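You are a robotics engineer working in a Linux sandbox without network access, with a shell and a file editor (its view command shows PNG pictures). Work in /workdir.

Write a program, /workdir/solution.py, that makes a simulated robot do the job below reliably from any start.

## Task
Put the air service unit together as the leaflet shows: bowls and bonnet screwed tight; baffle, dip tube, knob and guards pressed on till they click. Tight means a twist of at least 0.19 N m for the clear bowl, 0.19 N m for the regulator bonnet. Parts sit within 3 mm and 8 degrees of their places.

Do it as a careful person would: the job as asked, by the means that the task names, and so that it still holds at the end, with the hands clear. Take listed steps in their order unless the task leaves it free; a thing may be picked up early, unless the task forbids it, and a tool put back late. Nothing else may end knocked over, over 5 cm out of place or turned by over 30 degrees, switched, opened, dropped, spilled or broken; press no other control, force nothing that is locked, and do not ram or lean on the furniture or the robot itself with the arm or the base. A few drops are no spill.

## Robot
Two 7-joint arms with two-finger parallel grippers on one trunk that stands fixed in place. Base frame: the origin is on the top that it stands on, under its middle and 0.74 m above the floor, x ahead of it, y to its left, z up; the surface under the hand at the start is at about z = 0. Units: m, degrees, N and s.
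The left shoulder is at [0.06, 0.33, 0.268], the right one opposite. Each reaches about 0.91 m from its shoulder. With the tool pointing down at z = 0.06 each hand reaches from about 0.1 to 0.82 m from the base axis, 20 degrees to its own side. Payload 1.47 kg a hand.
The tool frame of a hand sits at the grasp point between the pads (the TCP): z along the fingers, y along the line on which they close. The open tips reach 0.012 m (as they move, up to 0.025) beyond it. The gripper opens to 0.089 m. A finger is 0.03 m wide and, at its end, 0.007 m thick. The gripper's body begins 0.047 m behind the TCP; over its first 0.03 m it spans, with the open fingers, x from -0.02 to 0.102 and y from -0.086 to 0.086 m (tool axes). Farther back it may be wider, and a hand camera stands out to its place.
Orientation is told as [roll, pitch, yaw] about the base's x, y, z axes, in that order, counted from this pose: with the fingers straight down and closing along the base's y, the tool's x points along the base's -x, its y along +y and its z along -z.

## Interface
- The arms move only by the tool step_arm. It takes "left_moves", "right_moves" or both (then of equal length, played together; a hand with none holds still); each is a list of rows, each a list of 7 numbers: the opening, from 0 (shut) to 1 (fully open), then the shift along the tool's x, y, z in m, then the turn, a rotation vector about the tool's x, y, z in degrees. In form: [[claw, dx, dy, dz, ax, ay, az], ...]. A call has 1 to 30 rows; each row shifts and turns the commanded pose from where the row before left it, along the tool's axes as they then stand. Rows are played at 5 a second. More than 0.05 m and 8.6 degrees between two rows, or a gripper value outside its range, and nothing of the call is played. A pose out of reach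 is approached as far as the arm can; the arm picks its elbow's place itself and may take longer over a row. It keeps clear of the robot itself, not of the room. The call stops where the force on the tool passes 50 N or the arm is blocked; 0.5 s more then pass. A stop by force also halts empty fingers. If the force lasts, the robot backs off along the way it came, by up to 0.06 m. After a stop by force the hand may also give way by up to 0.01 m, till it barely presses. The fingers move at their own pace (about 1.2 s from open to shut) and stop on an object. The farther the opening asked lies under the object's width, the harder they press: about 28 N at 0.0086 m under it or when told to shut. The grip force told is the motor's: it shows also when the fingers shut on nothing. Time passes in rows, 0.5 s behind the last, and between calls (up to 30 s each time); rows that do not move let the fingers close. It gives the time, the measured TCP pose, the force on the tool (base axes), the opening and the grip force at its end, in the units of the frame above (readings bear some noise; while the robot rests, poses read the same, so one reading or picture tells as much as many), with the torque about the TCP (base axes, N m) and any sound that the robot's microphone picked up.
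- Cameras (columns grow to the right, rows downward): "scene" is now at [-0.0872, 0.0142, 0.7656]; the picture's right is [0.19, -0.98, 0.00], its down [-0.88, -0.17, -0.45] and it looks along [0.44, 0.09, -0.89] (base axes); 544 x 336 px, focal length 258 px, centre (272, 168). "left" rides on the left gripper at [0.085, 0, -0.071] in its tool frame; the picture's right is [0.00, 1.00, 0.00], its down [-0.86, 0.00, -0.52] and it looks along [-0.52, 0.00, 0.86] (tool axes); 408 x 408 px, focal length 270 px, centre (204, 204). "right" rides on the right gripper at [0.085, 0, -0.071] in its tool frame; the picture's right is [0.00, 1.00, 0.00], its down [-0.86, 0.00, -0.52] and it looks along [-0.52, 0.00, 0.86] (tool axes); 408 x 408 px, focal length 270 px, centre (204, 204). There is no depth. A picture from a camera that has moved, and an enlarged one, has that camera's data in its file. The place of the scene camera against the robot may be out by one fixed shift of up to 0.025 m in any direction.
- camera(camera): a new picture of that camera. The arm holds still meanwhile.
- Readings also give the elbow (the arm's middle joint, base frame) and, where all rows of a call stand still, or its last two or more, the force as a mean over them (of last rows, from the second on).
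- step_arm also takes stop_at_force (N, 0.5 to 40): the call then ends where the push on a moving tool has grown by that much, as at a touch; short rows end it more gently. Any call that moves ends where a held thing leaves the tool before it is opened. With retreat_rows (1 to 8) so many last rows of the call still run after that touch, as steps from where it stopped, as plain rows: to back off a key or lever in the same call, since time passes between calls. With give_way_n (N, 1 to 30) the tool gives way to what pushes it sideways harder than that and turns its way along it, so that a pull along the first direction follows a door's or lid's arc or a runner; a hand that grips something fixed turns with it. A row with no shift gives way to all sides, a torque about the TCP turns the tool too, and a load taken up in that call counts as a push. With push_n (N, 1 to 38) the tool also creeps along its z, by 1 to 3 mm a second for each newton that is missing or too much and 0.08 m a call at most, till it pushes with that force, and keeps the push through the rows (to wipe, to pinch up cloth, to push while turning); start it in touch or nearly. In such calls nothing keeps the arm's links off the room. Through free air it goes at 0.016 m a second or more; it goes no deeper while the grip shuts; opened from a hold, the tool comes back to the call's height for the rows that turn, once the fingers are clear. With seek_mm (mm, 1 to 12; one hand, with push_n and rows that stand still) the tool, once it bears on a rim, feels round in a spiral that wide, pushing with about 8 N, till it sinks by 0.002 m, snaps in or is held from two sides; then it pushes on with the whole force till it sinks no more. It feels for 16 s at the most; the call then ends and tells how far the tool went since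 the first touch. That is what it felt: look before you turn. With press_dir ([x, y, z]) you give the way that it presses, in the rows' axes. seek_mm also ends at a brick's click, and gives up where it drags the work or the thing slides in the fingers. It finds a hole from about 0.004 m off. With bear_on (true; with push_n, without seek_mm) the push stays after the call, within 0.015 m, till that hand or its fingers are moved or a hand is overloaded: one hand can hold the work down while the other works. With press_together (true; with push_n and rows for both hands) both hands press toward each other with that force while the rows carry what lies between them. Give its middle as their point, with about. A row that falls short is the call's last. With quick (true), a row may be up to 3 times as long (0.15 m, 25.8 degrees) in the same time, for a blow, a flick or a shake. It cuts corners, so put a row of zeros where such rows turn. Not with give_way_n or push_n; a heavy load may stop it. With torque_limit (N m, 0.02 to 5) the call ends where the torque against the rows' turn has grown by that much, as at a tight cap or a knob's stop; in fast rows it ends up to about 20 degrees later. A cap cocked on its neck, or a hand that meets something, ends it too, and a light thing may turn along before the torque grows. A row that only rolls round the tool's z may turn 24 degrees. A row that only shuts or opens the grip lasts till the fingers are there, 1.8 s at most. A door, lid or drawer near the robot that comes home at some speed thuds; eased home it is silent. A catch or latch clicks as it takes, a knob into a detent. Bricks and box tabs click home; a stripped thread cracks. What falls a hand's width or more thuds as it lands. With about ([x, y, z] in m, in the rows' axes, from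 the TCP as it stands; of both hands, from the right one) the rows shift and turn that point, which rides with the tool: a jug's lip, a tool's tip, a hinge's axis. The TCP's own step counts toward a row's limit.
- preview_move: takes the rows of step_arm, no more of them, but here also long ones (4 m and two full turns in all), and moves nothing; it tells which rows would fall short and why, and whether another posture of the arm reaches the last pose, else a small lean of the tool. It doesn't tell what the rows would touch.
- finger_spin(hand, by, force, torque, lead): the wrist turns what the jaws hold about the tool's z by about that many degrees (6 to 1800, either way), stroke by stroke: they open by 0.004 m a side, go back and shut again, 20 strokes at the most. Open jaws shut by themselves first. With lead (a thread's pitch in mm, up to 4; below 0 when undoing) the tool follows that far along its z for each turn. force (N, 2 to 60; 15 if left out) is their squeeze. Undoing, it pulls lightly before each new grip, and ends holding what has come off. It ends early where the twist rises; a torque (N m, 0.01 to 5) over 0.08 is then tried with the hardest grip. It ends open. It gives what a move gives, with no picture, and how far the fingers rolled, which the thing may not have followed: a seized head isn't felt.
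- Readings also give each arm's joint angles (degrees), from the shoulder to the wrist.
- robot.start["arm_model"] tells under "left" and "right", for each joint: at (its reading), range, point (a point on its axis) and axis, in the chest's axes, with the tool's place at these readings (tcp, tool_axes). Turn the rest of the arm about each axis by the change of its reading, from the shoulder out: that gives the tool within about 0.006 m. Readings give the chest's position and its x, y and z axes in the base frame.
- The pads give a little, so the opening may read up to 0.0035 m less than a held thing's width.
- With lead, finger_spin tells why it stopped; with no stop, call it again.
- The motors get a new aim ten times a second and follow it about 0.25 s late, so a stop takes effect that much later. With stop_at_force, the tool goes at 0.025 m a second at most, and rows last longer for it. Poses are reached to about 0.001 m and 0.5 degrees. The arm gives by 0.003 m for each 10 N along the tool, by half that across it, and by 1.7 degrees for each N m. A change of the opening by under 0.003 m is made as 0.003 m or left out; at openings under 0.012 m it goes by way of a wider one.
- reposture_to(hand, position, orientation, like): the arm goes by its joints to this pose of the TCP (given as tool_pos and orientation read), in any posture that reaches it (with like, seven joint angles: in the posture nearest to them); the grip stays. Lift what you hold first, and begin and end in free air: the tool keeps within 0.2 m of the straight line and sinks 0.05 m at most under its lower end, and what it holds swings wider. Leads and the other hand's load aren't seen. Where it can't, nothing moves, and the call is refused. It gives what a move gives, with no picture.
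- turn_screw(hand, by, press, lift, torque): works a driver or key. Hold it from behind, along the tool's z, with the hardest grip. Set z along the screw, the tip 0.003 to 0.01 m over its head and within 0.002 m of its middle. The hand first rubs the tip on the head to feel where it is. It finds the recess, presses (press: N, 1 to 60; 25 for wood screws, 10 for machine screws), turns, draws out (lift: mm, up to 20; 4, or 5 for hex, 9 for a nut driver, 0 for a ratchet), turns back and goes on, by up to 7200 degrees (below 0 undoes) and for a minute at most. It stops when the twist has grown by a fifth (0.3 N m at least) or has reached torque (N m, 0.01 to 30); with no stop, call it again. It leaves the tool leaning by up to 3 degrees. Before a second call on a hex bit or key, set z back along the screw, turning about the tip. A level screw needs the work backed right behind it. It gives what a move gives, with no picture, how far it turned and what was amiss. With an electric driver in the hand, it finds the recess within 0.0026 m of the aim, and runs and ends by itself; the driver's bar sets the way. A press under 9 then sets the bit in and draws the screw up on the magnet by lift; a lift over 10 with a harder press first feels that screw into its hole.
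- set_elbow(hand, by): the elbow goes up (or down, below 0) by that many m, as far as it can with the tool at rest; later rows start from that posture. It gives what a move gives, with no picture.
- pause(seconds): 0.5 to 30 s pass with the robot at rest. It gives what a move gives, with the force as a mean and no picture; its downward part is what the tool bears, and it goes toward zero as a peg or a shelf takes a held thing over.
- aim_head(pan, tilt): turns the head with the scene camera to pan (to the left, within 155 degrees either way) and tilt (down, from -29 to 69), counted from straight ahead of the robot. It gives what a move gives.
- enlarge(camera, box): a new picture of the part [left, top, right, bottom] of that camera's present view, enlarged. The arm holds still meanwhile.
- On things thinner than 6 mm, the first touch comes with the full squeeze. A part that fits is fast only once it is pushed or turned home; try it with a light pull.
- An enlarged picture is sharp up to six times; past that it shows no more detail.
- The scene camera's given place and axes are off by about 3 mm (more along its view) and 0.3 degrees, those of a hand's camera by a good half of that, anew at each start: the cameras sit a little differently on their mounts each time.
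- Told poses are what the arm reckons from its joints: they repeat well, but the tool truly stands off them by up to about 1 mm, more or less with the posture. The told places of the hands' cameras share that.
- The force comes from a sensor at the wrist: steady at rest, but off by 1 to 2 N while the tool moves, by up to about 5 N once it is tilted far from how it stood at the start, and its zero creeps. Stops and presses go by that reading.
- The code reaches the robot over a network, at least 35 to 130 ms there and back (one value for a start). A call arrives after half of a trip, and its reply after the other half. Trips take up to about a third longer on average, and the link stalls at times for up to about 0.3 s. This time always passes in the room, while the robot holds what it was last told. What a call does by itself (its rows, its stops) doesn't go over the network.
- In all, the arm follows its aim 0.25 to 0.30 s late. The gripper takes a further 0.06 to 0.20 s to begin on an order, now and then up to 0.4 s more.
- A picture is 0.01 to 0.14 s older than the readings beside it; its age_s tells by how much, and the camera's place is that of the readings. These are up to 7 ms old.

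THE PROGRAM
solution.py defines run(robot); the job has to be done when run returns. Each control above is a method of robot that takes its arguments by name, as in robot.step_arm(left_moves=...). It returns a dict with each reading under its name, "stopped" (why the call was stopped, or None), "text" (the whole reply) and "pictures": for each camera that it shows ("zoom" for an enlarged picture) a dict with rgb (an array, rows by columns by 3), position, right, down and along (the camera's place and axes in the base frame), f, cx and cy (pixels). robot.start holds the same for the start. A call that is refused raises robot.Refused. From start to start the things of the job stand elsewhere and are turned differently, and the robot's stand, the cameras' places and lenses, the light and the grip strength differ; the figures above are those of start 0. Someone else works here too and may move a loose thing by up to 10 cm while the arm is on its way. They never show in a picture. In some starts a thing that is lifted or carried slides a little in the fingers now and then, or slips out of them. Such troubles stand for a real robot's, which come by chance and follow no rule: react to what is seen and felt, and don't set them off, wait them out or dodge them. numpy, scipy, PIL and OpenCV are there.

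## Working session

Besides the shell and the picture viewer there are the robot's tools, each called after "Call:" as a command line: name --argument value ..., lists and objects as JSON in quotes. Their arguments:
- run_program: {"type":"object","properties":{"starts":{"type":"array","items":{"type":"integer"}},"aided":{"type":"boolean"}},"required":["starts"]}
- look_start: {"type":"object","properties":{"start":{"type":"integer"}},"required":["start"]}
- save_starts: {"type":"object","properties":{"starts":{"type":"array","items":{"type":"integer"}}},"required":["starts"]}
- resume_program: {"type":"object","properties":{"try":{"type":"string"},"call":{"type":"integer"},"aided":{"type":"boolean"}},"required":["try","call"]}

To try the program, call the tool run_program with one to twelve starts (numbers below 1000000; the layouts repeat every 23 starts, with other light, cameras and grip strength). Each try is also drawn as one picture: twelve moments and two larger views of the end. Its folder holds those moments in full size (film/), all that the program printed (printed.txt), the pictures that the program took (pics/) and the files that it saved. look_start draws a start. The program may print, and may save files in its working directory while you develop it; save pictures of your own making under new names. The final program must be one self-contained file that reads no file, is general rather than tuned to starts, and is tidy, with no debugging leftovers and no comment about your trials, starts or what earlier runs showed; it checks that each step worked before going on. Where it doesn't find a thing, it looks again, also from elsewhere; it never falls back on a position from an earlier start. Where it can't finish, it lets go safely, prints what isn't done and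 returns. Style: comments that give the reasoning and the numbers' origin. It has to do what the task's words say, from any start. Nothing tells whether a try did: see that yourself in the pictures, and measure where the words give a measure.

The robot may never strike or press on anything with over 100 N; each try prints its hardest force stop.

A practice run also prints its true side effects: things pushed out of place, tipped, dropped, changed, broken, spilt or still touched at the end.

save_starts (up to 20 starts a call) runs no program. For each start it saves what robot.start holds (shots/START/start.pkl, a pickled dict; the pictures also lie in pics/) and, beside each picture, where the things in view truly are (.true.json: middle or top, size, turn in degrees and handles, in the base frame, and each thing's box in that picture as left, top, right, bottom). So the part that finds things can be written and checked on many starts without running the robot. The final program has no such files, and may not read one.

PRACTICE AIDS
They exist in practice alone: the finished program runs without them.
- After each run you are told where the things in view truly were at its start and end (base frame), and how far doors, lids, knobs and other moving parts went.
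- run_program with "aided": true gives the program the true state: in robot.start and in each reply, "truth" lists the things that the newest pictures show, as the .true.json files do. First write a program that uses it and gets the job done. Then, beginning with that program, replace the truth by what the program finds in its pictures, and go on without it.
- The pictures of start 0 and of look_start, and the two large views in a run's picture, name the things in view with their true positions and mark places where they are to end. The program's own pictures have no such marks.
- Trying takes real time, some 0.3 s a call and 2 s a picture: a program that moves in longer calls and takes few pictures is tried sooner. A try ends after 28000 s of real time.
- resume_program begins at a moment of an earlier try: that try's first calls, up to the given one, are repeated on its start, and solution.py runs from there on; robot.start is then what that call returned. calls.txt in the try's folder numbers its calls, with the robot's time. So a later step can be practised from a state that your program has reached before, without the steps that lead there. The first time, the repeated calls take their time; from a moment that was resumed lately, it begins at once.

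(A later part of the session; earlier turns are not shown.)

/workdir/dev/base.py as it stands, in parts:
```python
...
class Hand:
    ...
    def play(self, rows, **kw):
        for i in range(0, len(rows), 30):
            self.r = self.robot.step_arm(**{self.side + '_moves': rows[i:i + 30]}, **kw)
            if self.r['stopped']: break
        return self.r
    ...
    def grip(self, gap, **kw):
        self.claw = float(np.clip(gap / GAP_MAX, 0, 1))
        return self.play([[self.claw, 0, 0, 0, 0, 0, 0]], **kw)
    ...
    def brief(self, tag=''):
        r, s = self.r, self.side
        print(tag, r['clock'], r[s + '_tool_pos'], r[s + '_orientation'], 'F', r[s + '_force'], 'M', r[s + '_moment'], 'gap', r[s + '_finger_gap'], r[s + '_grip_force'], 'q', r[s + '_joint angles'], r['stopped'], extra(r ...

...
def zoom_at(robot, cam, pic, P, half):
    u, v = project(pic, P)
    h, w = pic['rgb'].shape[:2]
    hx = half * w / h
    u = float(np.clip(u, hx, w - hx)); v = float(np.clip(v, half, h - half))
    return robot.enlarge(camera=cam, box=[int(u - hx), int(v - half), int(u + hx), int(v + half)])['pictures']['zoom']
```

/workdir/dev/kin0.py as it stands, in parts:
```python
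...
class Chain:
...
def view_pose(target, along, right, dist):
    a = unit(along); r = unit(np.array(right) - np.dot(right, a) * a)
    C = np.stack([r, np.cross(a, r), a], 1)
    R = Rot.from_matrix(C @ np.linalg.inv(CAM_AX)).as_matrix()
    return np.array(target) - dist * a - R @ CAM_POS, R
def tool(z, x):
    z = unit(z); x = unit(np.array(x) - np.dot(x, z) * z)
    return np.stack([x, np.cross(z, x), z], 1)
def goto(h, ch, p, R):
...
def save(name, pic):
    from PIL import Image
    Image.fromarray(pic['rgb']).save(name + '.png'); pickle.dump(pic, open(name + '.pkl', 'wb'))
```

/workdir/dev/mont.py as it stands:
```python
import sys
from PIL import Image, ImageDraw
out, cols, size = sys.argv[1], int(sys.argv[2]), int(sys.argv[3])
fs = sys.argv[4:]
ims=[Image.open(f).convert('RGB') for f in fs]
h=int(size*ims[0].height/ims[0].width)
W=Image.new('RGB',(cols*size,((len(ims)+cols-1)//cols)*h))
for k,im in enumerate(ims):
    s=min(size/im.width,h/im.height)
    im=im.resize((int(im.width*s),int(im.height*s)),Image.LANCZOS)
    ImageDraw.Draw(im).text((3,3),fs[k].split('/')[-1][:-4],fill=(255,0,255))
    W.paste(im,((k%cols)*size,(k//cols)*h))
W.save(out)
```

Call:
run_program --starts '[0]'

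```text
start 0: the program ran to its end; ended at 82 s after 137 calls; force stops 0; side effects: none; picture: runs/005_start0/film.png
truly, at the start (base frame, m): swirl ring middle [0.286, 0.38, 0.005], turned 99.0 degrees; poppet spring middle [0.278, 0.201, 0.008], turned -73.0 degrees; regulator diaphragm middle [0.434, -0.113, 0.01], turned 49.0 degrees; main spring middle [0.255, -0.09, 0.018], turned 69.0 degrees; spring button middle [0.274, 0.043, 0.006], turned -44.0 degrees; filter baffle middle [0.364, 0.392, 0.009], turned 163.0 degrees; clear bowl middle [0.235, 0.109, 0.022], turned -171.0 degrees; bowl guard middle [0.394, 0.494, 0.026], turned -119.0 degrees; clear bowl middle [0.101, 0.158, 0.022], turned 54.0 degrees; bowl guard middle [0.237, 0.297, 0.026], turned -9.0 degrees; regulator bonnet middle [0.582, -0.138, 0.021], turned -88.0 degrees; regulator knob middle [0.094, -0.085, 0.011], turned -171.0 degrees; dip tube middle [0.462, 0.136, 0.009], turned 97.0 degrees; leaflet middle [0.61, 0.165, 0.133], turned -90.0 degrees
truly, at the end (base frame, m): poppet spring middle [0.278, 0.201, 0.008], turned -73.0 degrees; brass poppet middle [0.34, -0.265, 0.009], turned -104.0 degrees; regulator diaphragm middle [0.434, -0.113, 0.01], turned 49.0 degrees; main spring middle [0.255, -0.09, 0.018], turned 69.0 degrees; spring button middle [0.274, 0.043, 0.006], turned -44.0 degrees; clear bowl middle [0.235, 0.109, 0.022], turned -171.0 degrees; clear bowl middle [0.076, 0.161, 0.022], turned 145.0 degrees; bowl guard middle [0.237, 0.297, 0.026], turned -9.0 degrees; regulator bonnet middle [0.582, -0.138, 0.021], turned -88.0 degrees; regulator knob middle [0.094, -0.085, 0.011], turned -171.0 degrees; dip tube middle [0.462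, 0.136, 0.009], turned 97.0 degrees; leaflet middle [0.61, 0.165, 0.133], turned -90.0 degrees; stroke adjuster middle [0.368, -0.545, 0.036], turned -90.0 degrees; inlet cap middle [0.288, -0.55, 0.015], turned -90.0 degrees; air elbow middle [0.374, -0.605, 0.026], turned -90.0 degrees; spring cup middle [0.223, -0.55, 0.006], turned -90.0 degrees
  0.  152.   21.  135. -161.] it found no way there; nothing moved
refused [ -52.   -2.    0.  152.   21.  135. -161.] it found no way there; nothing moved
refused [ -52.   -2.    0.  152.   21.  135. -161.] it found no way there; nothing moved
refused [ -22.   -3.  -30.  152.   22.  135. -160.] it found no way there; nothing moved
refused [ -22.   -3.  -30.  152.   22.  135. -160.] it found no way there; nothing moved
refused [ -22.   -3.  -30.  152.   22.  135. -160.] it found no way there; nothing moved
refused [ -82.   -3.   30.  151.   21.  136. -163.] it found no way there; nothing moved
refused [ -82.   -3.   30.  151.   21.  136. -163.] it found no way there; nothing moved
refused [ -82.   -3.   30.  151.   21.  136. -163.] it found no way there; nothing moved
refused [   7.   -5.  -60.  152.   22.  134. -157.] it found no way there; nothing moved
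refused [   7.   -5.  -60.  152.   22.  134. -157.] it found no way there; nothing moved
refused [   7.   -5.  -60.  152.   22.  134. -157.] it found no way there; nothing moved
refused [-111.   -5.   60.  151.   21.  137. -165.] it found no way there; nothing moved
refused [-111.   -5.   60.  151.   21.  137. -165.] it found no way there; nothing moved
view 44.3 [0.4211, -0.3297, 0.3] [0.1, 0.3, 180.0] F [-0.1, -0.1, -0.2] M [0.02, -0.01, -0.01] gap 0.0889 0.2 q [-2.3, -23.2, 2.0, 127.8, 0.7, 75.1, -0.7] None ["right joints allow a turn about the tool's z of: [250.0, -250.0]"]
like [ -4.  -37.4   0.  137.9   0.   79.6  -3.9]
leaf 60.1 [0.3504, 0.4001, 0.3003] [0.1, 0.0, 179.8] F [-0.4, -0.1, 0.2] M [0.03, -0.06, 0.01] gap 0.0884 0.0 q [-12.8, -35.7, -0.6, 136.7, -0.2, 79.0, -13.5] None []
like [  86.7   32.5   30.   155.4  -64.8  107.2 -169.6]
body 69.0 [0.1914, 0.1348, 0.1027] [-167.7, 86.3, 11.8] F [1.8, 0.7, 9.4] M [0.13, 0.98, -0.14] gap 0.0884 0.0 q [84.2, 31.5, 32.4, 156.3, -65.5, 107.1, -170.8] None []
like [ 49.1 -46.5   0.  163.4 -32.8  46.4  68.6]
body 75.1 [0.3197, 0.1356, 0.2249] [-0.1, 31.2, -179.8] F [0.1, 0.5, 0.2] M [-0.08, 0.03, -0.04] gap 0.0884 0.2 q [46.8, -46.4, 2.1, 163.5, -30.7, 45.7, 67.1] None []
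like [ -35.1   17.6    0.   141.5   54.5   94.7 -163. ]
body 81.1 [0.3551, 0.2868, 0.1349] [-1.3, 82.6, 88.7] F [-0.9, 0.5, 0.8] M [0.11, -0.02, 0.14] gap 0.0884 0.1 q [-34.8, 17.8, -0.3, 141.3, 54.5, 94.9, -163.2] None []
body 81.1 [0.3551, 0.2868, 0.1349] [-1.3, 82.6, 88.7] F [-0.9, 0.5, 0.8] M [0.11, -0.02, 0.14] gap 0.0884 0.1 q [-34.8, 17.8, -0.3, 141.3, 54.5, 94.9, -163.2] None []
```

```bash
cd /workdir; grep -v '^refused' runs/005_start0/printed.txt | cut -c1-330 | head -40; grep '^refused' runs/005_start0/printed.txt | uniq | cut -c1-200 | awk 'NR%3==1'
```

```text
like [ -4.  -37.4   0.  137.9   0.   79.6  -3.9]
r 3.6 [0.3498, -0.3504, 0.2999] [0.1, -0.1, -179.9] F [0.1, 0.2, 0.2] M [-0.01, 0.02, 0.0] gap 0.0889 0.1 q [-4.1, -37.4, 0.1, 137.8, 0.0, 79.6, -4.1] None []
like [  5.9 -37.2   0.  137.7  -0.   79.5   5.9]
l 7.4 [0.35, 0.3004, 0.3004] [0.1, 0.0, -179.8] F [-0.1, -0.1, 0.4] M [0.02, -0.01, 0.0] gap 0.0889 0.1 q [6.4, -37.3, -0.5, 137.7, -0.2, 79.5, 6.3] None []
touch 0.089 13.7 [0.4201, -0.3294, 0.0126] [0.0, -0.1, -179.7] F [0.0, 0.1, 0.3] M [-0.01, 0.02, 0.0] gap 0.0889 0.4 q [-2.7, 7.4, 2.6, 151.7, -1.0, 21.0, 0.5] stopped in row 11 (right hand): the force on the tool changed by as much as was asked; the commanded pose now lies on the row's line, as far along as the tool got ["right
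touch 0.07 18.5 [0.42, -0.3302, 0.0192] [0.0, -0.1, 179.9] F [-0.5, -0.1, 1.0] M [0.04, 0.0, 0.0] gap 0.0699 0.7 q [-2.8, 6.1, 2.6, 151.7, -0.8, 22.3, 0.6] stopped in row 7 (right hand): the force on the tool changed by as much as was asked; the commanded pose now lies on the row's line, as far along as the tool got ["right join
touch 0.05 22.7 [0.4205, -0.3306, 0.0232] [0.0, 0.0, 179.9] F [0.0, 0.0, 0.4] M [0.0, 0.0, 0.0] gap 0.0499 0.0 q [-2.8, 5.2, 2.6, 151.7, -0.7, 23.0, 0.5] stopped in row 5 (right hand): the force on the tool changed by as much as was asked; the commanded pose now lies on the row's line, as far along as the tool got ["right joints
touch 0.035 27.1 [0.4204, -0.331, 0.025] [0.0, 0.1, 180.0] F [0.2, 0.1, 0.4] M [-0.01, 0.0, 0.0] gap 0.0348 0.0 q [-2.8, 4.9, 2.6, 151.8, -0.6, 23.3, 0.4] stopped in row 5 (right hand): the force on the tool changed by as much as was asked; the commanded pose now lies on the row's line, as far along as the tool got ["right joint
touch 0.02 31.4 [0.4204, -0.3297, 0.0257] [0.0, 0.1, -180.0] F [-0.2, 0.2, 0.7] M [-0.01, 0.03, 0.01] gap 0.02 0.1 q [-2.7, 4.7, 2.6, 151.8, -0.7, 23.3, 0.6] stopped in row 5 (right hand): the force on the tool changed by as much as was asked; the commanded pose now lies on the row's line, as far along as the tool got ["right jo
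touch 0.01 35.5 [0.4203, -0.3298, 0.0255] [0.0, 0.1, -180.0] F [0.0, 0.3, 0.2] M [-0.03, 0.02, 0.0] gap 0.0099 0.1 q [-2.7, 4.8, 2.6, 151.8, -0.7, 23.3, 0.5] stopped in row 4 (right hand): the force on the tool changed by as much as was asked; the commanded pose now lies on the row's line, as far along as the tool got ["right jo
touch 0 39.6 [0.4207, -0.3302, 0.0246] [0.1, 0.2, -180.0] F [0.4, 0.1, 0.4] M [-0.01, 0.06, 0.0] gap 0.0 22.9 q [-2.7, 5.0, 2.6, 151.8, -0.7, 23.1, 0.5] stopped in row 5 (right hand): the force on the tool changed by as much as was asked; the commanded pose now lies on the row's line, as far along as the tool got ["right joints 
view 44.3 [0.4211, -0.3297, 0.3] [0.1, 0.3, 180.0] F [-0.1, -0.1, -0.2] M [0.02, -0.01, -0.01] gap 0.0889 0.2 q [-2.3, -23.2, 2.0, 127.8, 0.7, 75.1, -0.7] None ["right joints allow a turn about the tool's z of: [250.0, -250.0]"]
like [ 35.  -21.5   0.  131.3  -0.   70.2  35. ]
side 46.4 [0.3602, 0.1198, 0.2701] [0.0, 0.0, -179.9] F [-0.1, 0.2, 0.1] M [-0.03, -0.01, 0.0] gap 0.0889 0.0 q [33.7, -21.4, 1.1, 131.2, 0.4, 70.2, 34.7] None []
like [ 35.  -21.5   0.  131.3  -0.   70.2 125. ]
back 49.3 [0.3602, 0.1202, 0.2697] [0.1, 0.0, -90.0] F [-0.7, 0.0, 0.3] M [0.02, -0.1, 0.0] gap 0.0889 0.0 q [34.9, -21.5, 0.1, 131.4, 0.0, 70.0, 125.0] None []
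g 50.2 [0.3603, 0.1203, 0.2697] [0.1, 0.0, -90.1] F [-0.5, -0.1, 0.1] M [0.01, -0.06, 0.0] gap 0.0889 0.1 q [34.9, -21.5, 0.1, 131.4, 0.0, 70.0, 124.9] None ["left joints allow a turn about the tool's z of: [360.0, -50.0]"]
g 51.6 [0.3603, 0.1203, 0.2696] [0.1, 0.0, -90.1] F [-0.5, 0.1, 0.0] M [-0.02, -0.08, 0.0] gap 0.0601 0.2 q [34.9, -21.5, 0.1, 131.4, 0.0, 70.0, 124.9] None ["left joints allow a turn about the tool's z of: [360.0, -50.0]"]
g 53.0 [0.3603, 0.1202, 0.2696] [0.1, 0.0, -90.1] F [-0.6, 0.1, 0.3] M [-0.01, -0.08, 0.0] gap 0.0348 0.0 q [34.9, -21.5, 0.1, 131.4, 0.0, 70.0, 124.9] None ["left joints allow a turn about the tool's z of: [360.0, -50.0]"]
g 54.6 [0.3603, 0.1202, 0.2696] [0.1, 0.0, -90.1] F [-0.5, 0.0, 0.1] M [0.0, -0.08, 0.0] gap 0.0099 0.0 q [34.9, -21.5, 0.1, 131.4, 0.0, 70.0, 124.9] None ["left joints allow a turn about the tool's z of: [360.0, -50.0]"]
like [-13.6 -35.8   0.  136.8  -0.   78.9 -13.6]
l 60.1 [0.3504, 0.4001, 0.3003] [0.1, 0.0, 179.8] F [-0.4, -0.1, 0.2] M [0.03, -0.06, 0.01] gap 0.0884 0.0 q [-12.8, -35.7, -0.6, 136.7, -0.2, 79.0, -13.5] None []
view 44.3 [0.4211, -0.3297, 0.3] [0.1, 0.3, 180.0] F [-0.1, -0.1, -0.2] M [0.02, -0.01, -0.01] gap 0.0889 0.2 q [-2.3, -23.2, 2.0, 127.8, 0.7, 75.1, -0.7] None ["right joints allow a turn about the tool's z of: [250.0, -250.0]"]
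view 44.3 [0.4211, -0.3297, 0.3] [0.1, 0.3, 180.0] F [-0.1, -0.1, -0.2] M [0.02, -0.01, -0.01] gap 0.0889 0.2 q [-2.3, -23.2, 2.0, 127.8, 0.7, 75.1, -0.7] None ["right joints allow a turn about the tool's z of: [250.0, -250.0]"]
like [ -4.  -37.4   0.  137.9   0.   79.6  -3.9]
leaf 60.1 [0.3504, 0.4001, 0.3003] [0.1, 0.0, 179.8] F [-0.4, -0.1, 0.2] M [0.03, -0.06, 0.01] gap 0.0884 0.0 q [-12.8, -35.7, -0.6, 136.7, -0.2, 79.0, -13.5] None []
like [  86.7   32.5   30.   155.4  -64.8  107.2 -169.6]
body 69.0 [0.1914, 0.1348, 0.1027] [-167.7, 86.3, 11.8] F [1.8, 0.7, 9.4] M [0.13, 0.98, -0.14] gap 0.0884 0.0 q [84.2, 31.5, 32.4, 156.3, -65.5, 107.1, -170.8] None []
like [ 49.1 -46.5   0.  163.4 -32.8  46.4  68.6]
body 75.1 [0.3197, 0.1356, 0.2249] [-0.1, 31.2, -179.8] F [0.1, 0.5, 0.2] M [-0.08, 0.03, -0.04] gap 0.0884 0.2 q [46.8, -46.4, 2.1, 163.5, -30.7, 45.7, 67.1] None []
like [ -35.1   17.6    0.   141.5   54.5   94.7 -163. ]
body 81.1 [0.3551, 0.2868, 0.1349] [-1.3, 82.6, 88.7] F [-0.9, 0.5, 0.8] M [0.11, -0.02, 0.14] gap 0.0884 0.1 q [-34.8, 17.8, -0.3, 141.3, 54.5, 94.9, -163.2] None []
body 81.1 [0.3551, 0.2868, 0.1349] [-1.3, 82.6, 88.7] F [-0.9, 0.5, 0.8] M [0.11, -0.02, 0.14] gap 0.0884 0.1 q [-34.8, 17.8, -0.3, 141.3, 54.5, 94.9, -163.2] None []
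refused [ -11.    9.    0.  153.   90.  123. -159.] it found no way there; nothing moved
refused [ -71.   18.   60.  153.   85.  108. -158.] it found no way there; nothing moved
refused [ -18.   57.   30.   76.   50.  141. -125.] it found no way there; nothing moved
refused [ -52.   -2.    0.  152.   21.  135. -161.] it found no way there; nothing moved
refused [   7.   -5.  -60.  152.   22.  134. -157.] it found no way there; nothing moved
```

View /workdir/runs/005_start0/film.png

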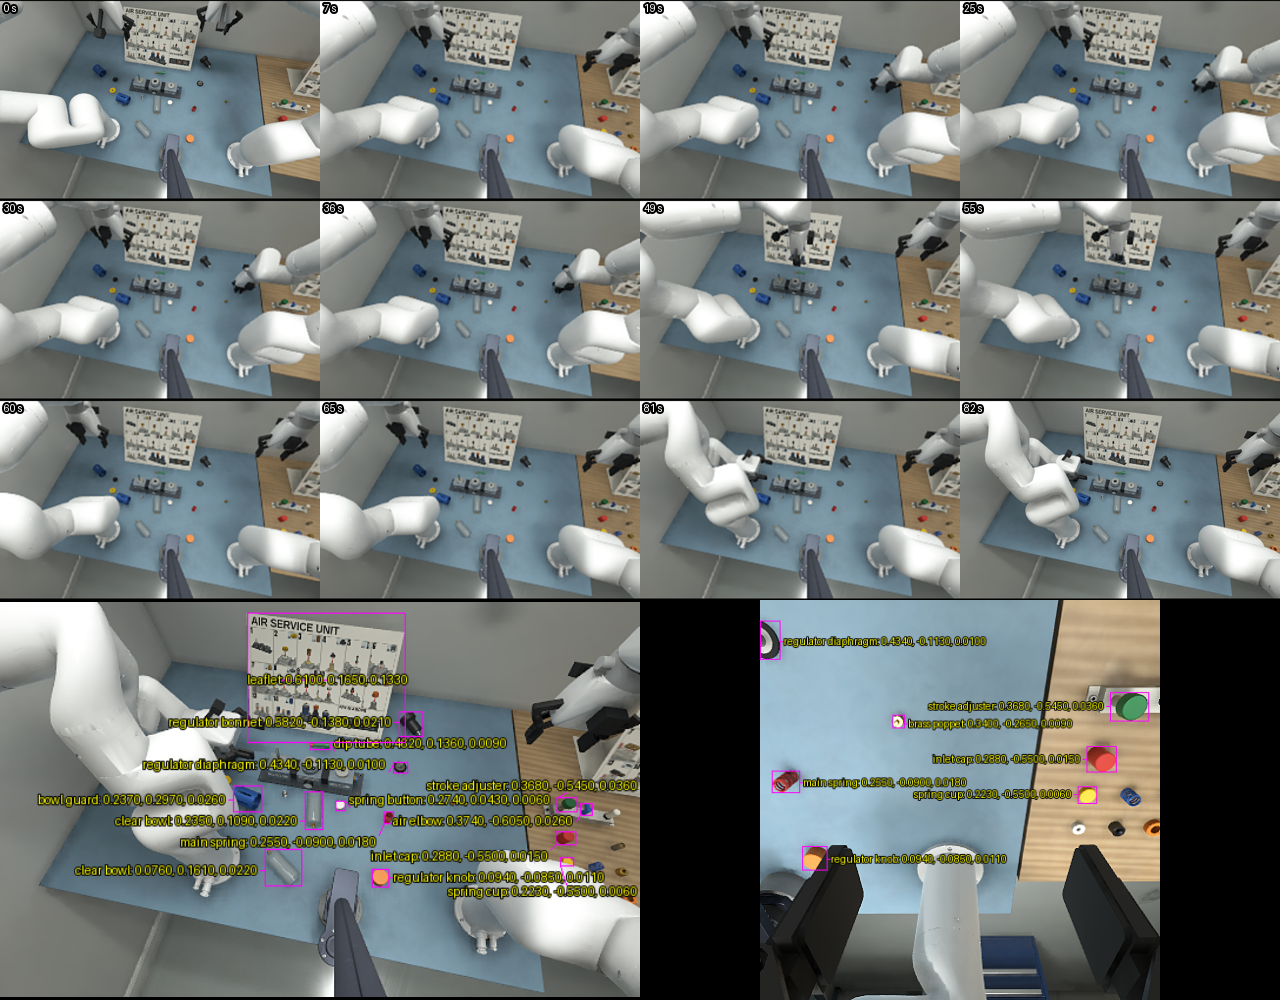

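```bash
cd /workdir/runs/005_start0; python3 ../../dev/mont.py ../../pics/a.png 4 408 body0.png body0f.png body0r.png body0o.png body1.png body1f.png body1r.png body1o.png body2.png body2f.png body2r.png body2o.png
```

```text
(no output)
```

View /workdir/pics/a.png

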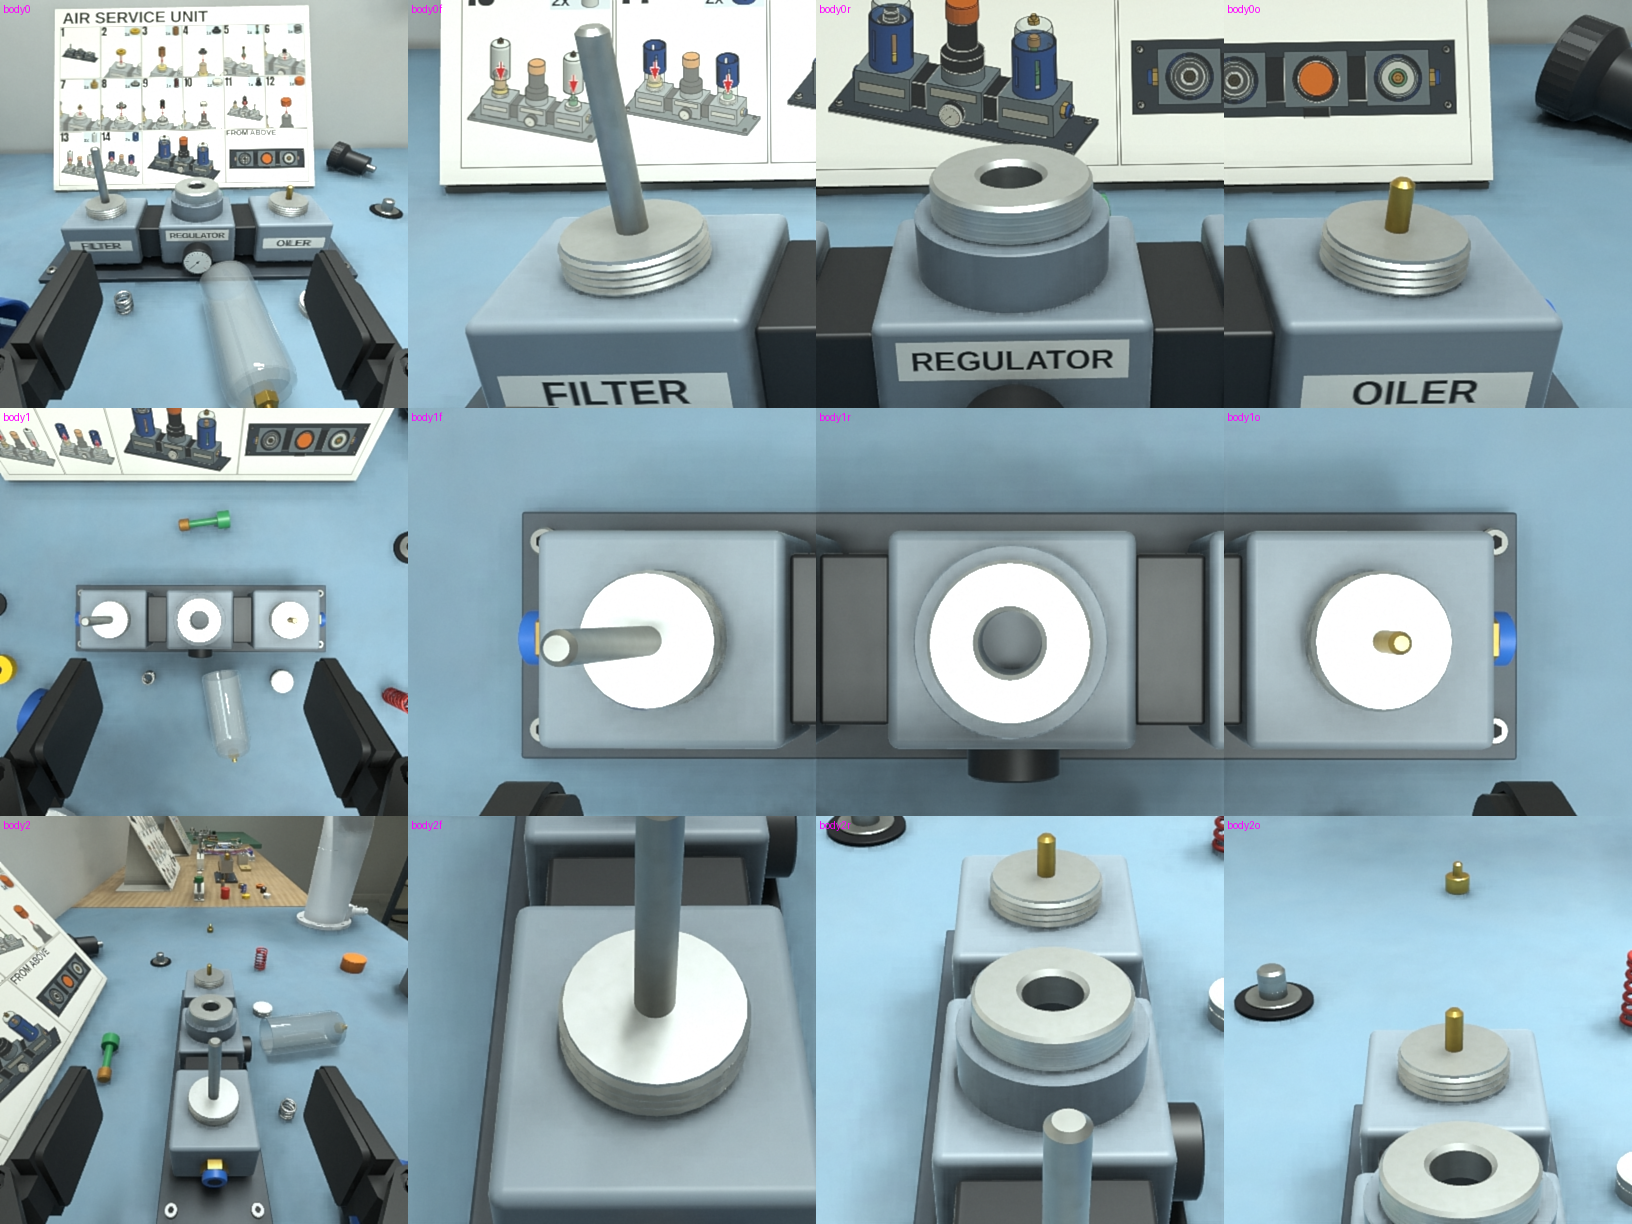

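```bash
cd /workdir; cat > dev/tri.py <<'EOF'
import pickle,sys,numpy as np
sys.path.insert(0,'dev')
def ray(pic,u,v):
    d=np.array(pic['along'])+np.array(pic['right'])*(u-pic['cx'])/pic['f']+np.array(pic['down'])*(v-pic['cy'])/pic['f']
    return np.array(pic['position']),d/np.linalg.norm(d)
def tri(obs):
    A=np.zeros((3,3));b=np.zeros(3)
    for pic,u,v in obs:
        o,d=ray(pic,u,v);M=np.eye(3)-np.outer(d,d);A+=M;b+=M@o
    return np.linalg.solve(A,b)
def onz(pic,u,v,z):
    o,d=ray(pic,u,v);return o+d*(z-o[2])/d[2]
if __name__=='__main__':
    L=lambda n:pickle.load(open(f'runs/005_start0/{n}.pkl','rb'))
    f=lambda x:print(np.round(np.array(x)*1000,1))
    rod=tri([(L('body0f'),592-408,31),(L('body1f'),557-408,648-408),(L('body2r'),1068-816,1120-816)]);f(rod)
    fb=tri([(L('body0f'),634-408,228),(L('body1f'),647-408,640-408),(L('body2f'),655-408,1005-816)]);f(fb)
    rb=tri([(L('body0r'),1011-816,175),(L('body1r'),1010-816,643-408),(L('body2r'),1053-816,992-816)]);f(rb)
    ob=tri([(L('body0o'),1397-1224,229),(L('body1o'),1384-1224,642-408),(L('body2o'),1454-1224,1048-816)]);f(ob)
    nip=tri([(L('body0o'),1403-1224,179),(L('body1o'),1401-1224,643-408),(L('body2o'),1454-1224,1010-816)]);f(nip)
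    print('filter block corners')
    c=tri([(L('body1f'),539-408,531-408),(L('body2f'),490-408,1195-816)]);f(c)
    for z in (0.05,):
        f(onz(L('body1f'),539-408,640-408,z));f(onz(L('body1f'),785-408,640-408,z));f(onz(L('body1f'),660-408,531-408,z));f(onz(L('body1f'),660-408,749-408,z))
    print('plate');f(onz(L('body1f'),522-408,512-408,.005));f(onz(L('body1f'),522-408,758-408,.005));f(onz(L('body1o'),1517-1224,513-408,.005));f(onz(L('body1o'),1517-1224,759-408,.005))
    print('gauge');f(onz(L('body1r'),1010-816,782-408,.04))
    print('radii',[np.linalg.norm(onz(L(n),a,v,z)-onz(L(n),b,v,z))*500 for n,a,b,v,z in [('body1f',580-408,714-408,232,fb[2]),('body1r',929-816,1091-816,234,rb[2]),('body1r',973-816,1047-816,234,rb[2]),('body1r',979-816,1041-816,234,rb[2]),('body1r',914-816,1107-816,234,rb[2]-.01)]])
    print('leaflet',[np.round(tri([(L('body0'),*a),(L('body1'),*b)]),3) for a,b in [((55,190),(1,72)),((314,189),(358,72))]])
EOF
python3 dev/tri.py
```

```text
[347.4 227.9 119.6]
[347.7 228.1  66.3]
[347.5 139.6  82.1]
[347.4  51.1  66.5]
[347.5  51.4  80.6]
filter block corners
[377.  260.9  56.9]
[347.2 264.   50. ]
[347.3 194.9  50. ]
[377.8 230.1  50. ]
[316.7 229.9  50. ]
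plate
[387.6 290.4   5. ]
[307.5 290.2   5. ]
[387.7 -11.4   5. ]
[307.8 -11.4   5. ]
gauge
[306.  140.3  40. ]
radii [np.float64(17.714296299187207), np.float64(20.091002008691042), np.float64(9.177370887429197), np.float64(7.68914855499151), np.float64(24.900278927903464)]
leaflet [array([0.513, 0.376, 0.007]), array([ 0.518, -0.051, -0.001])]
```

```bash
cd /workdir; cat > dev/e3.py <<'EOF'
def run(robot):
    L, Rr = Hand(robot, 'left'), Hand(robot, 'right')
    CL, CR = Chain(robot.start,'left'), Chain(robot.start,'right')
    def shot(h,name,P=None,half=68):
        pic=robot.camera(camera=h.side)['pictures'][h.side]
        save(name, pic if P is None else zoom_at(robot,h.side,pic,P,half))
    goto(Rr,CR,[0.35,-0.35,0.3],tool([0,0,-1],[1,0,0])); Rr.brief('r')
    goto(L,CL,[0.35,0.3,0.3],tool([0,0,-1],[1,0,0])); L.brief('l')
    # small moves: does the command persist?
    for d in ([0,0,0],[0.0005,0,0],[0.0005,0,0],[0.0005,0,0],[-0.0005,0,0],[-0.0005,0,0],[-0.0005,0,0],[0,0,0],[0,0.002,0],[0,-0.002,0],[0,0,0.02],[0,0,-0.02],[0,0,0]):
        L.play([[1]+d+[0,0,0]]); print(d,L.p,L.r['left_orientation'],L.r['clock'])
    tcp=np.array([0.36,0.12,0.27])
    goto(Rr,CR,*view_pose(tcp+[0,0,0.10],[0,1,0],[-1,0,0],0.40)); Rr.brief('view')
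    goto(L,CL,tcp,tool([0,0,-1],[1,0,0])); L.brief('side'); shot(Rr,'g_side')
    shot(Rr,'g_sidez',tcp+[0.02,0,0.06],75)
    goto(L,CL,tcp,tool([0,0,-1],[0,1,0])); L.brief('back'); shot(Rr,'g_back')
    for g in (0.089,0.06,0.035,0.01):
        L.grip(g); L.brief('g'); shot(Rr,'g_back%02d'%(g*1000),tcp+[0,0,0.05],70)
    L.grip(0.089)
    goto(L,CL,[0.35,0.3,0.3],tool([0,0,-1],[1,0,0])); L.brief('l'); shot(Rr,'arm1')
    goto(Rr,CR,*view_pose([0,0.1,0.25],[-1,0.7,-0.2],[0,-1,0],0.6)); Rr.brief('view'); shot(Rr,'mast1')
    goto(Rr,CR,*view_pose([0,0,0.2],[-0.5,1,-0.4],[-1,0,0],0.42)); Rr.brief('view'); shot(Rr,'mast2')
    goto(Rr,CR,[0.35,-0.35,0.3],tool([0,0,-1],[1,0,0]))
    goto(L,CL,*view_pose([0.57,0.165,0.10],[1,0,-0.7],[0,1,0],0.30)); L.brief('leaf'); shot(L,'leaf')
    pic=robot.camera(camera='left')['pictures']['left']
    for i,z in enumerate((0.195,0.125,0.05)):
        for j in range(5):
            P=[0.515+z*0.4,0.165+0.16-j*0.08,z]
            save('lf%d%d'%(i,j),zoom_at(robot,'left',pic,P,42))
EOF
cat dev/base.py dev/kin0.py dev/e3.py > solution.py
```

```text
(no output)
```

Call:
run_program --starts '[0]'

```text
start 0: the program ran to its end; ended at 48 s after 60 calls; force stops 0; side effects: none; picture: runs/006_start0/film.png
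truly, at the start (base frame, m): swirl ring middle [0.286, 0.38, 0.005], turned 99.0 degrees; poppet spring middle [0.278, 0.201, 0.008], turned -73.0 degrees; regulator diaphragm middle [0.434, -0.113, 0.01], turned 49.0 degrees; main spring middle [0.255, -0.09, 0.018], turned 69.0 degrees; spring button middle [0.274, 0.043, 0.006], turned -44.0 degrees; filter baffle middle [0.364, 0.392, 0.009], turned 163.0 degrees; clear bowl middle [0.235, 0.109, 0.022], turned -171.0 degrees; bowl guard middle [0.394, 0.494, 0.026], turned -119.0 degrees; clear bowl middle [0.101, 0.158, 0.022], turned 54.0 degrees; bowl guard middle [0.237, 0.297, 0.026], turned -9.0 degrees; regulator bonnet middle [0.582, -0.138, 0.021], turned -88.0 degrees; regulator knob middle [0.094, -0.085, 0.011], turned -171.0 degrees; dip tube middle [0.462, 0.136, 0.009], turned 97.0 degrees; leaflet middle [0.61, 0.165, 0.133], turned -90.0 degrees
truly, at the end (base frame, m): swirl ring middle [0.286, 0.38, 0.005], turned 99.0 degrees; brass poppet middle [0.34, -0.265, 0.009], turned -104.0 degrees; regulator diaphragm middle [0.434, -0.113, 0.01], turned 49.0 degrees; main spring middle [0.255, -0.09, 0.018], turned 69.0 degrees; spring button middle [0.274, 0.043, 0.006], turned -44.0 degrees; filter baffle middle [0.364, 0.392, 0.009], turned 163.0 degrees; clear bowl middle [0.235, 0.109, 0.022], turned -171.0 degrees; bowl guard middle [0.394, 0.494, 0.026], turned -119.0 degrees; clear bowl middle [0.101, 0.158, 0.022], turned 54.0 degrees; bowl guard middle [0.237, 0.297, 0.026], turned -9.0 degrees; regulator bonnet middle [0.582, -0.138, 0.021], turned -88.0 degrees; regulator knob middle [0.094, -0.085, 0.011], turned -171.0 degrees; dip tube middle [0.462, 0.136, 0.009], turned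 97.0 degrees; leaflet middle [0.61, 0.165, 0.133], turned -90.0 degrees; stroke adjuster middle [0.368, -0.545, 0.036], turned -90.0 degrees; inlet cap middle [0.288, -0.55, 0.015], turned -90.0 degrees
0.3001 0.3   ] [0.0, 0.0, -180.0] 17.4
like [-11.5 -33.9   0.  135.   57.2  93.9  74.6]
view 19.8 [0.3599, -0.1753, 0.4065] [-0.1, -58.7, 90.1] F [1.4, -0.5, 0.5] M [-0.05, 0.13, 0.2] gap 0.0889 0.1 q [-10.6, -33.9, -0.6, 134.9, 56.9, 93.5, 74.9] None []
like [ 35.  -21.5   0.  131.3  -0.   70.2  35. ]
side 21.9 [0.3602, 0.1207, 0.2703] [0.0, 0.0, -179.9] F [-0.3, 0.0, 0.1] M [0.0, -0.04, 0.0] gap 0.0889 0.1 q [33.6, -21.5, 1.1, 131.3, 0.4, 70.2, 34.6] None []
like [ 35.  -21.5   0.  131.3  -0.   70.2 125. ]
back 24.8 [0.3601, 0.1206, 0.2701] [0.1, 0.0, -90.1] F [-0.5, 0.1, 0.2] M [-0.02, -0.07, 0.0] gap 0.0889 0.0 q [35.2, -21.6, -0.3, 131.4, -0.1, 70.1, 124.9] None []
g 26.5 [0.3601, 0.1198, 0.2697] [0.1, 0.0, -90.1] F [-0.6, 0.2, 0.1] M [-0.04, -0.08, 0.01] gap 0.0889 0.1 q [35.2, -21.4, -0.2, 131.3, -0.1, 70.1, 125.0] None ["left joints allow a turn about the tool's z of: [360.0, -50.0]"]
g 28.1 [0.3601, 0.1196, 0.2698] [0.1, 0.0, -90.1] F [-0.2, 0.3, 0.1] M [-0.05, -0.03, 0.01] gap 0.0601 0.0 q [35.2, -21.4, -0.2, 131.3, -0.1, 70.1, 125.0] None ["left joints allow a turn about the tool's z of: [360.0, -50.0]"]
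g 29.7 [0.3601, 0.1196, 0.2698] [0.1, 0.0, -90.1] F [-0.5, 0.4, -0.1] M [-0.06, -0.07, 0.01] gap 0.0348 0.1 q [35.2, -21.4, -0.2, 131.3, -0.1, 70.1, 125.0] None ["left joints allow a turn about the tool's z of: [360.0, -50.0]"]
g 31.2 [0.3601, 0.1196, 0.2697] [0.1, 0.0, -90.1] F [-0.6, 0.4, 0.0] M [-0.06, -0.08, 0.0] gap 0.0099 0.0 q [35.2, -21.4, -0.2, 131.3, -0.1, 70.0, 125.0] None ["left joints allow a turn about the tool's z of: [360.0, -50.0]"]
like [  5.9 -37.2   0.  137.7  -0.   79.5   5.9]
l 36.4 [0.3499, 0.3004, 0.2998] [0.0, 0.1, -179.9] F [-0.2, -0.1, -0.1] M [0.03, -0.03, 0.0] gap 0.0889 0.0 q [5.7, -37.3, 0.1, 137.8, 0.0, 79.4, 5.9] None []
like [  1.4   2.8   0.   98.8  33.7 115.9  37. ]
view 38.0 [0.3933, -0.1805, 0.365] [-9.9, -49.0, 153.5] F [-0.3, -1.7, -0.6] M [0.18, 0.02, -0.15] gap 0.0889 0.1 q [0.1, 2.7, 1.3, 98.9, 33.6, 115.7, 36.9] None []
like [-24.6 -60.5   0.  145.3  24.7 127.9  54.9]
view 40.2 [0.1326, -0.2521, 0.34] [11.3, -38.1, 106.3] F [0.1, -1.1, 0.3] M [0.09, 0.0, -0.04] gap 0.0889 0.1 q [-24.5, -60.6, 0.0, 145.2, 24.7, 127.9, 54.9] None []
like [ -4.  -37.4   0.  137.9   0.   79.6  -3.9]
like [  28.2  -27.1    0.   148.   -17.5   39.2 -140.2]
leaf 45.9 [0.4308, 0.1651, 0.2412] [0.1, -23.9, -0.1] F [-0.1, 0.2, -0.2] M [-0.03, -0.02, -0.01] gap 0.0889 0.1 q [29.2, -27.1, -1.0, 148.0, -18.5, 39.3, -139.5] None []
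```

```bash
cd /workdir/runs/006_start0; sed -n 5,17p printed.txt; python3 ../../dev/mont.py ../../pics/a.png 4 408 g_side.png g_sidez.png g_back.png g_back89.png g_back60.png g_back35.png g_back10.png arm1.png mast1.png mast2.png leaf.png
```

```text
[0, 0, 0] [0.3501 0.3001 0.3005] [0.0, 0.0, -180.0] 8.2
[0.0005, 0, 0] [0.3501 0.3001 0.3005] [0.0, 0.0, -180.0] 8.9
[0.0005, 0, 0] [0.3512 0.3001 0.3002] [0.0, 0.0, -179.9] 9.7
[0.0005, 0, 0] [0.3511 0.3001 0.3002] [0.0, 0.0, -180.0] 10.5
[-0.0005, 0, 0] [0.3511 0.3001 0.3002] [0.0, 0.0, -180.0] 11.2
[-0.0005, 0, 0] [0.3511 0.3001 0.3002] [0.0, 0.0, -180.0] 12.0
[-0.0005, 0, 0] [0.35   0.2999 0.3001] [0.0, 0.0, -180.0] 12.8
[0, 0, 0] [0.35   0.3    0.3002] [0.0, 0.0, -180.0] 13.6
[0, 0.002, 0] [0.3505 0.2978 0.3006] [-0.1, 0.0, -180.0] 14.3
[0, -0.002, 0] [0.3503 0.2998 0.3004] [0.0, 0.0, -179.9] 15.1
[0, 0, 0.02] [0.3502 0.2998 0.2802] [0.0, -0.1, -180.0] 15.9
[0, 0, -0.02] [0.3499 0.3001 0.3   ] [0.0, 0.1, -180.0] 16.7
[0, 0, 0] [0.35   0.3001 0.3   ] [0.0, 0.0, -180.0] 17.4
```

View /workdir/pics/a.png

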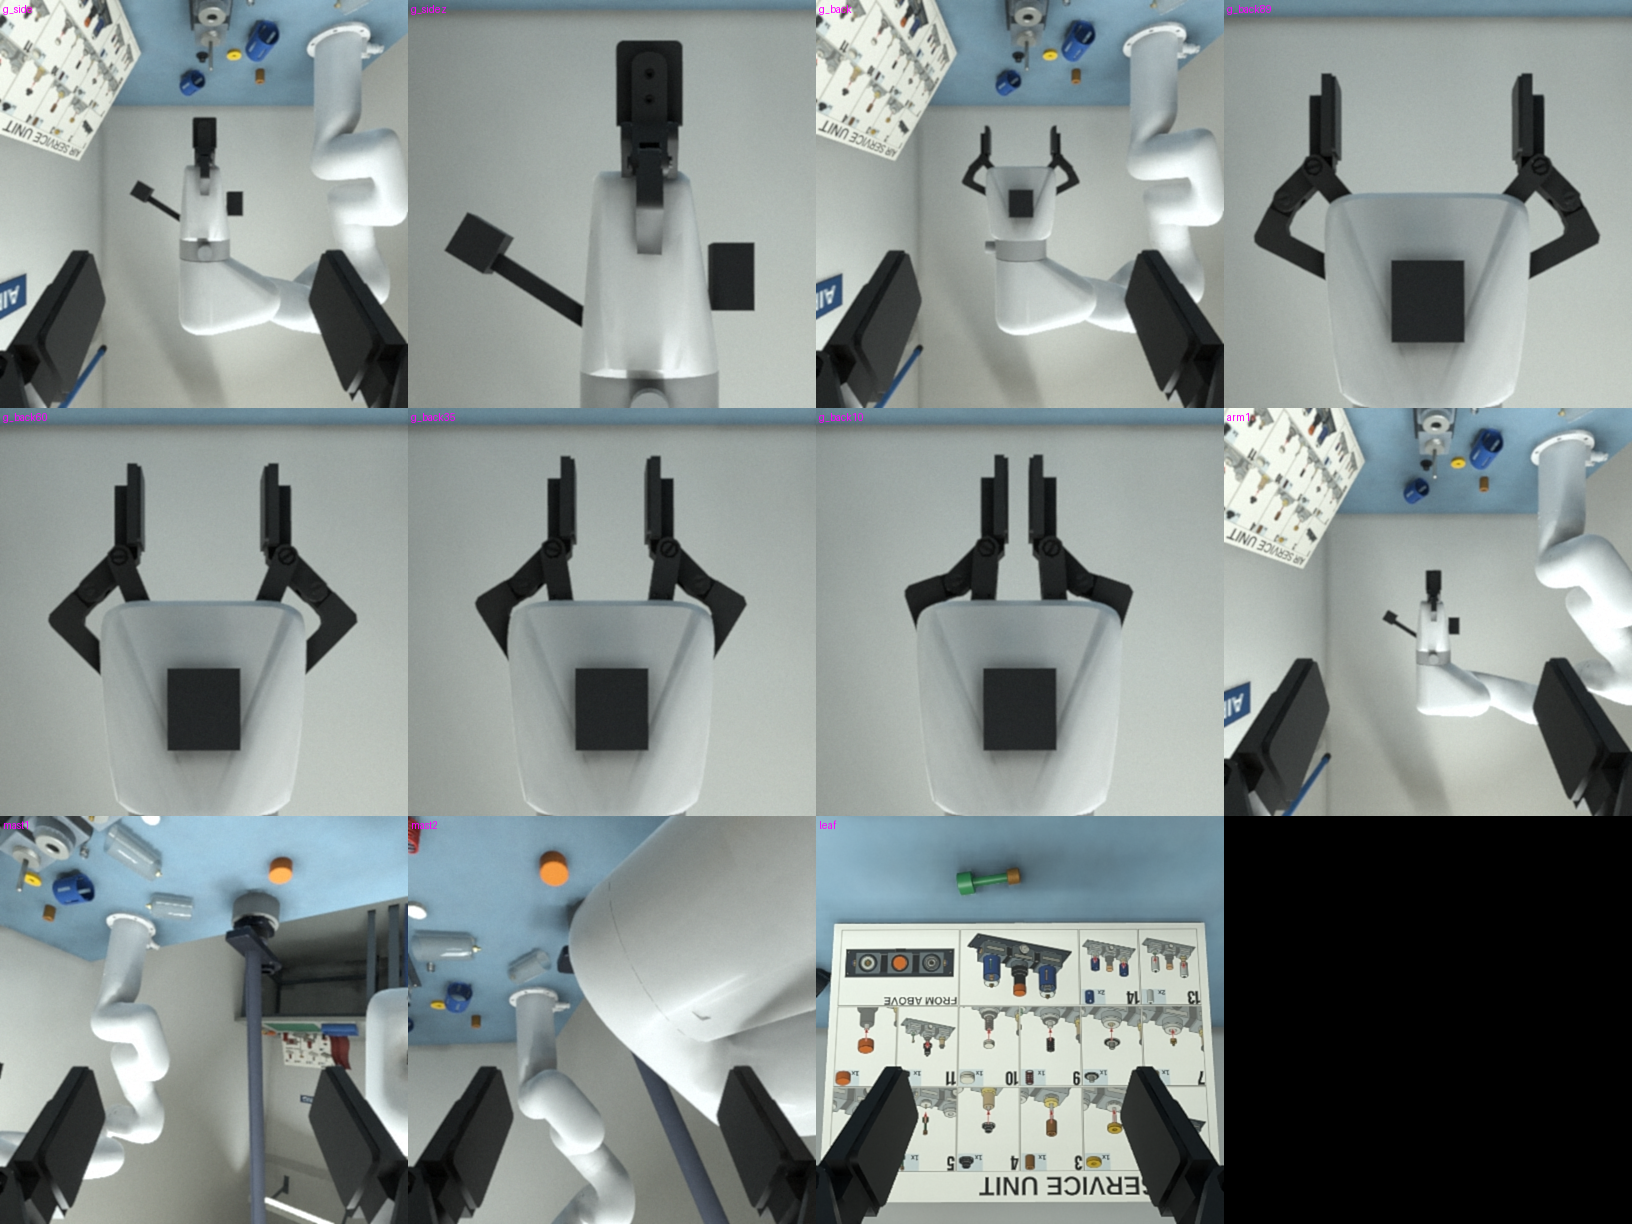

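```bash
cd /workdir/runs/006_start0; python3 - <<'EOF'
from PIL import Image
W=Image.new('RGB',(5*340,3*340))
for i in range(3):
    for j in range(5):
        W.paste(Image.open(f'lf{i}{j}.png').rotate(180).resize((340,340),Image.LANCZOS),(j*340,i*340))
W.save('../../pics/a.png')
EOF
```

```text
(no output)
```

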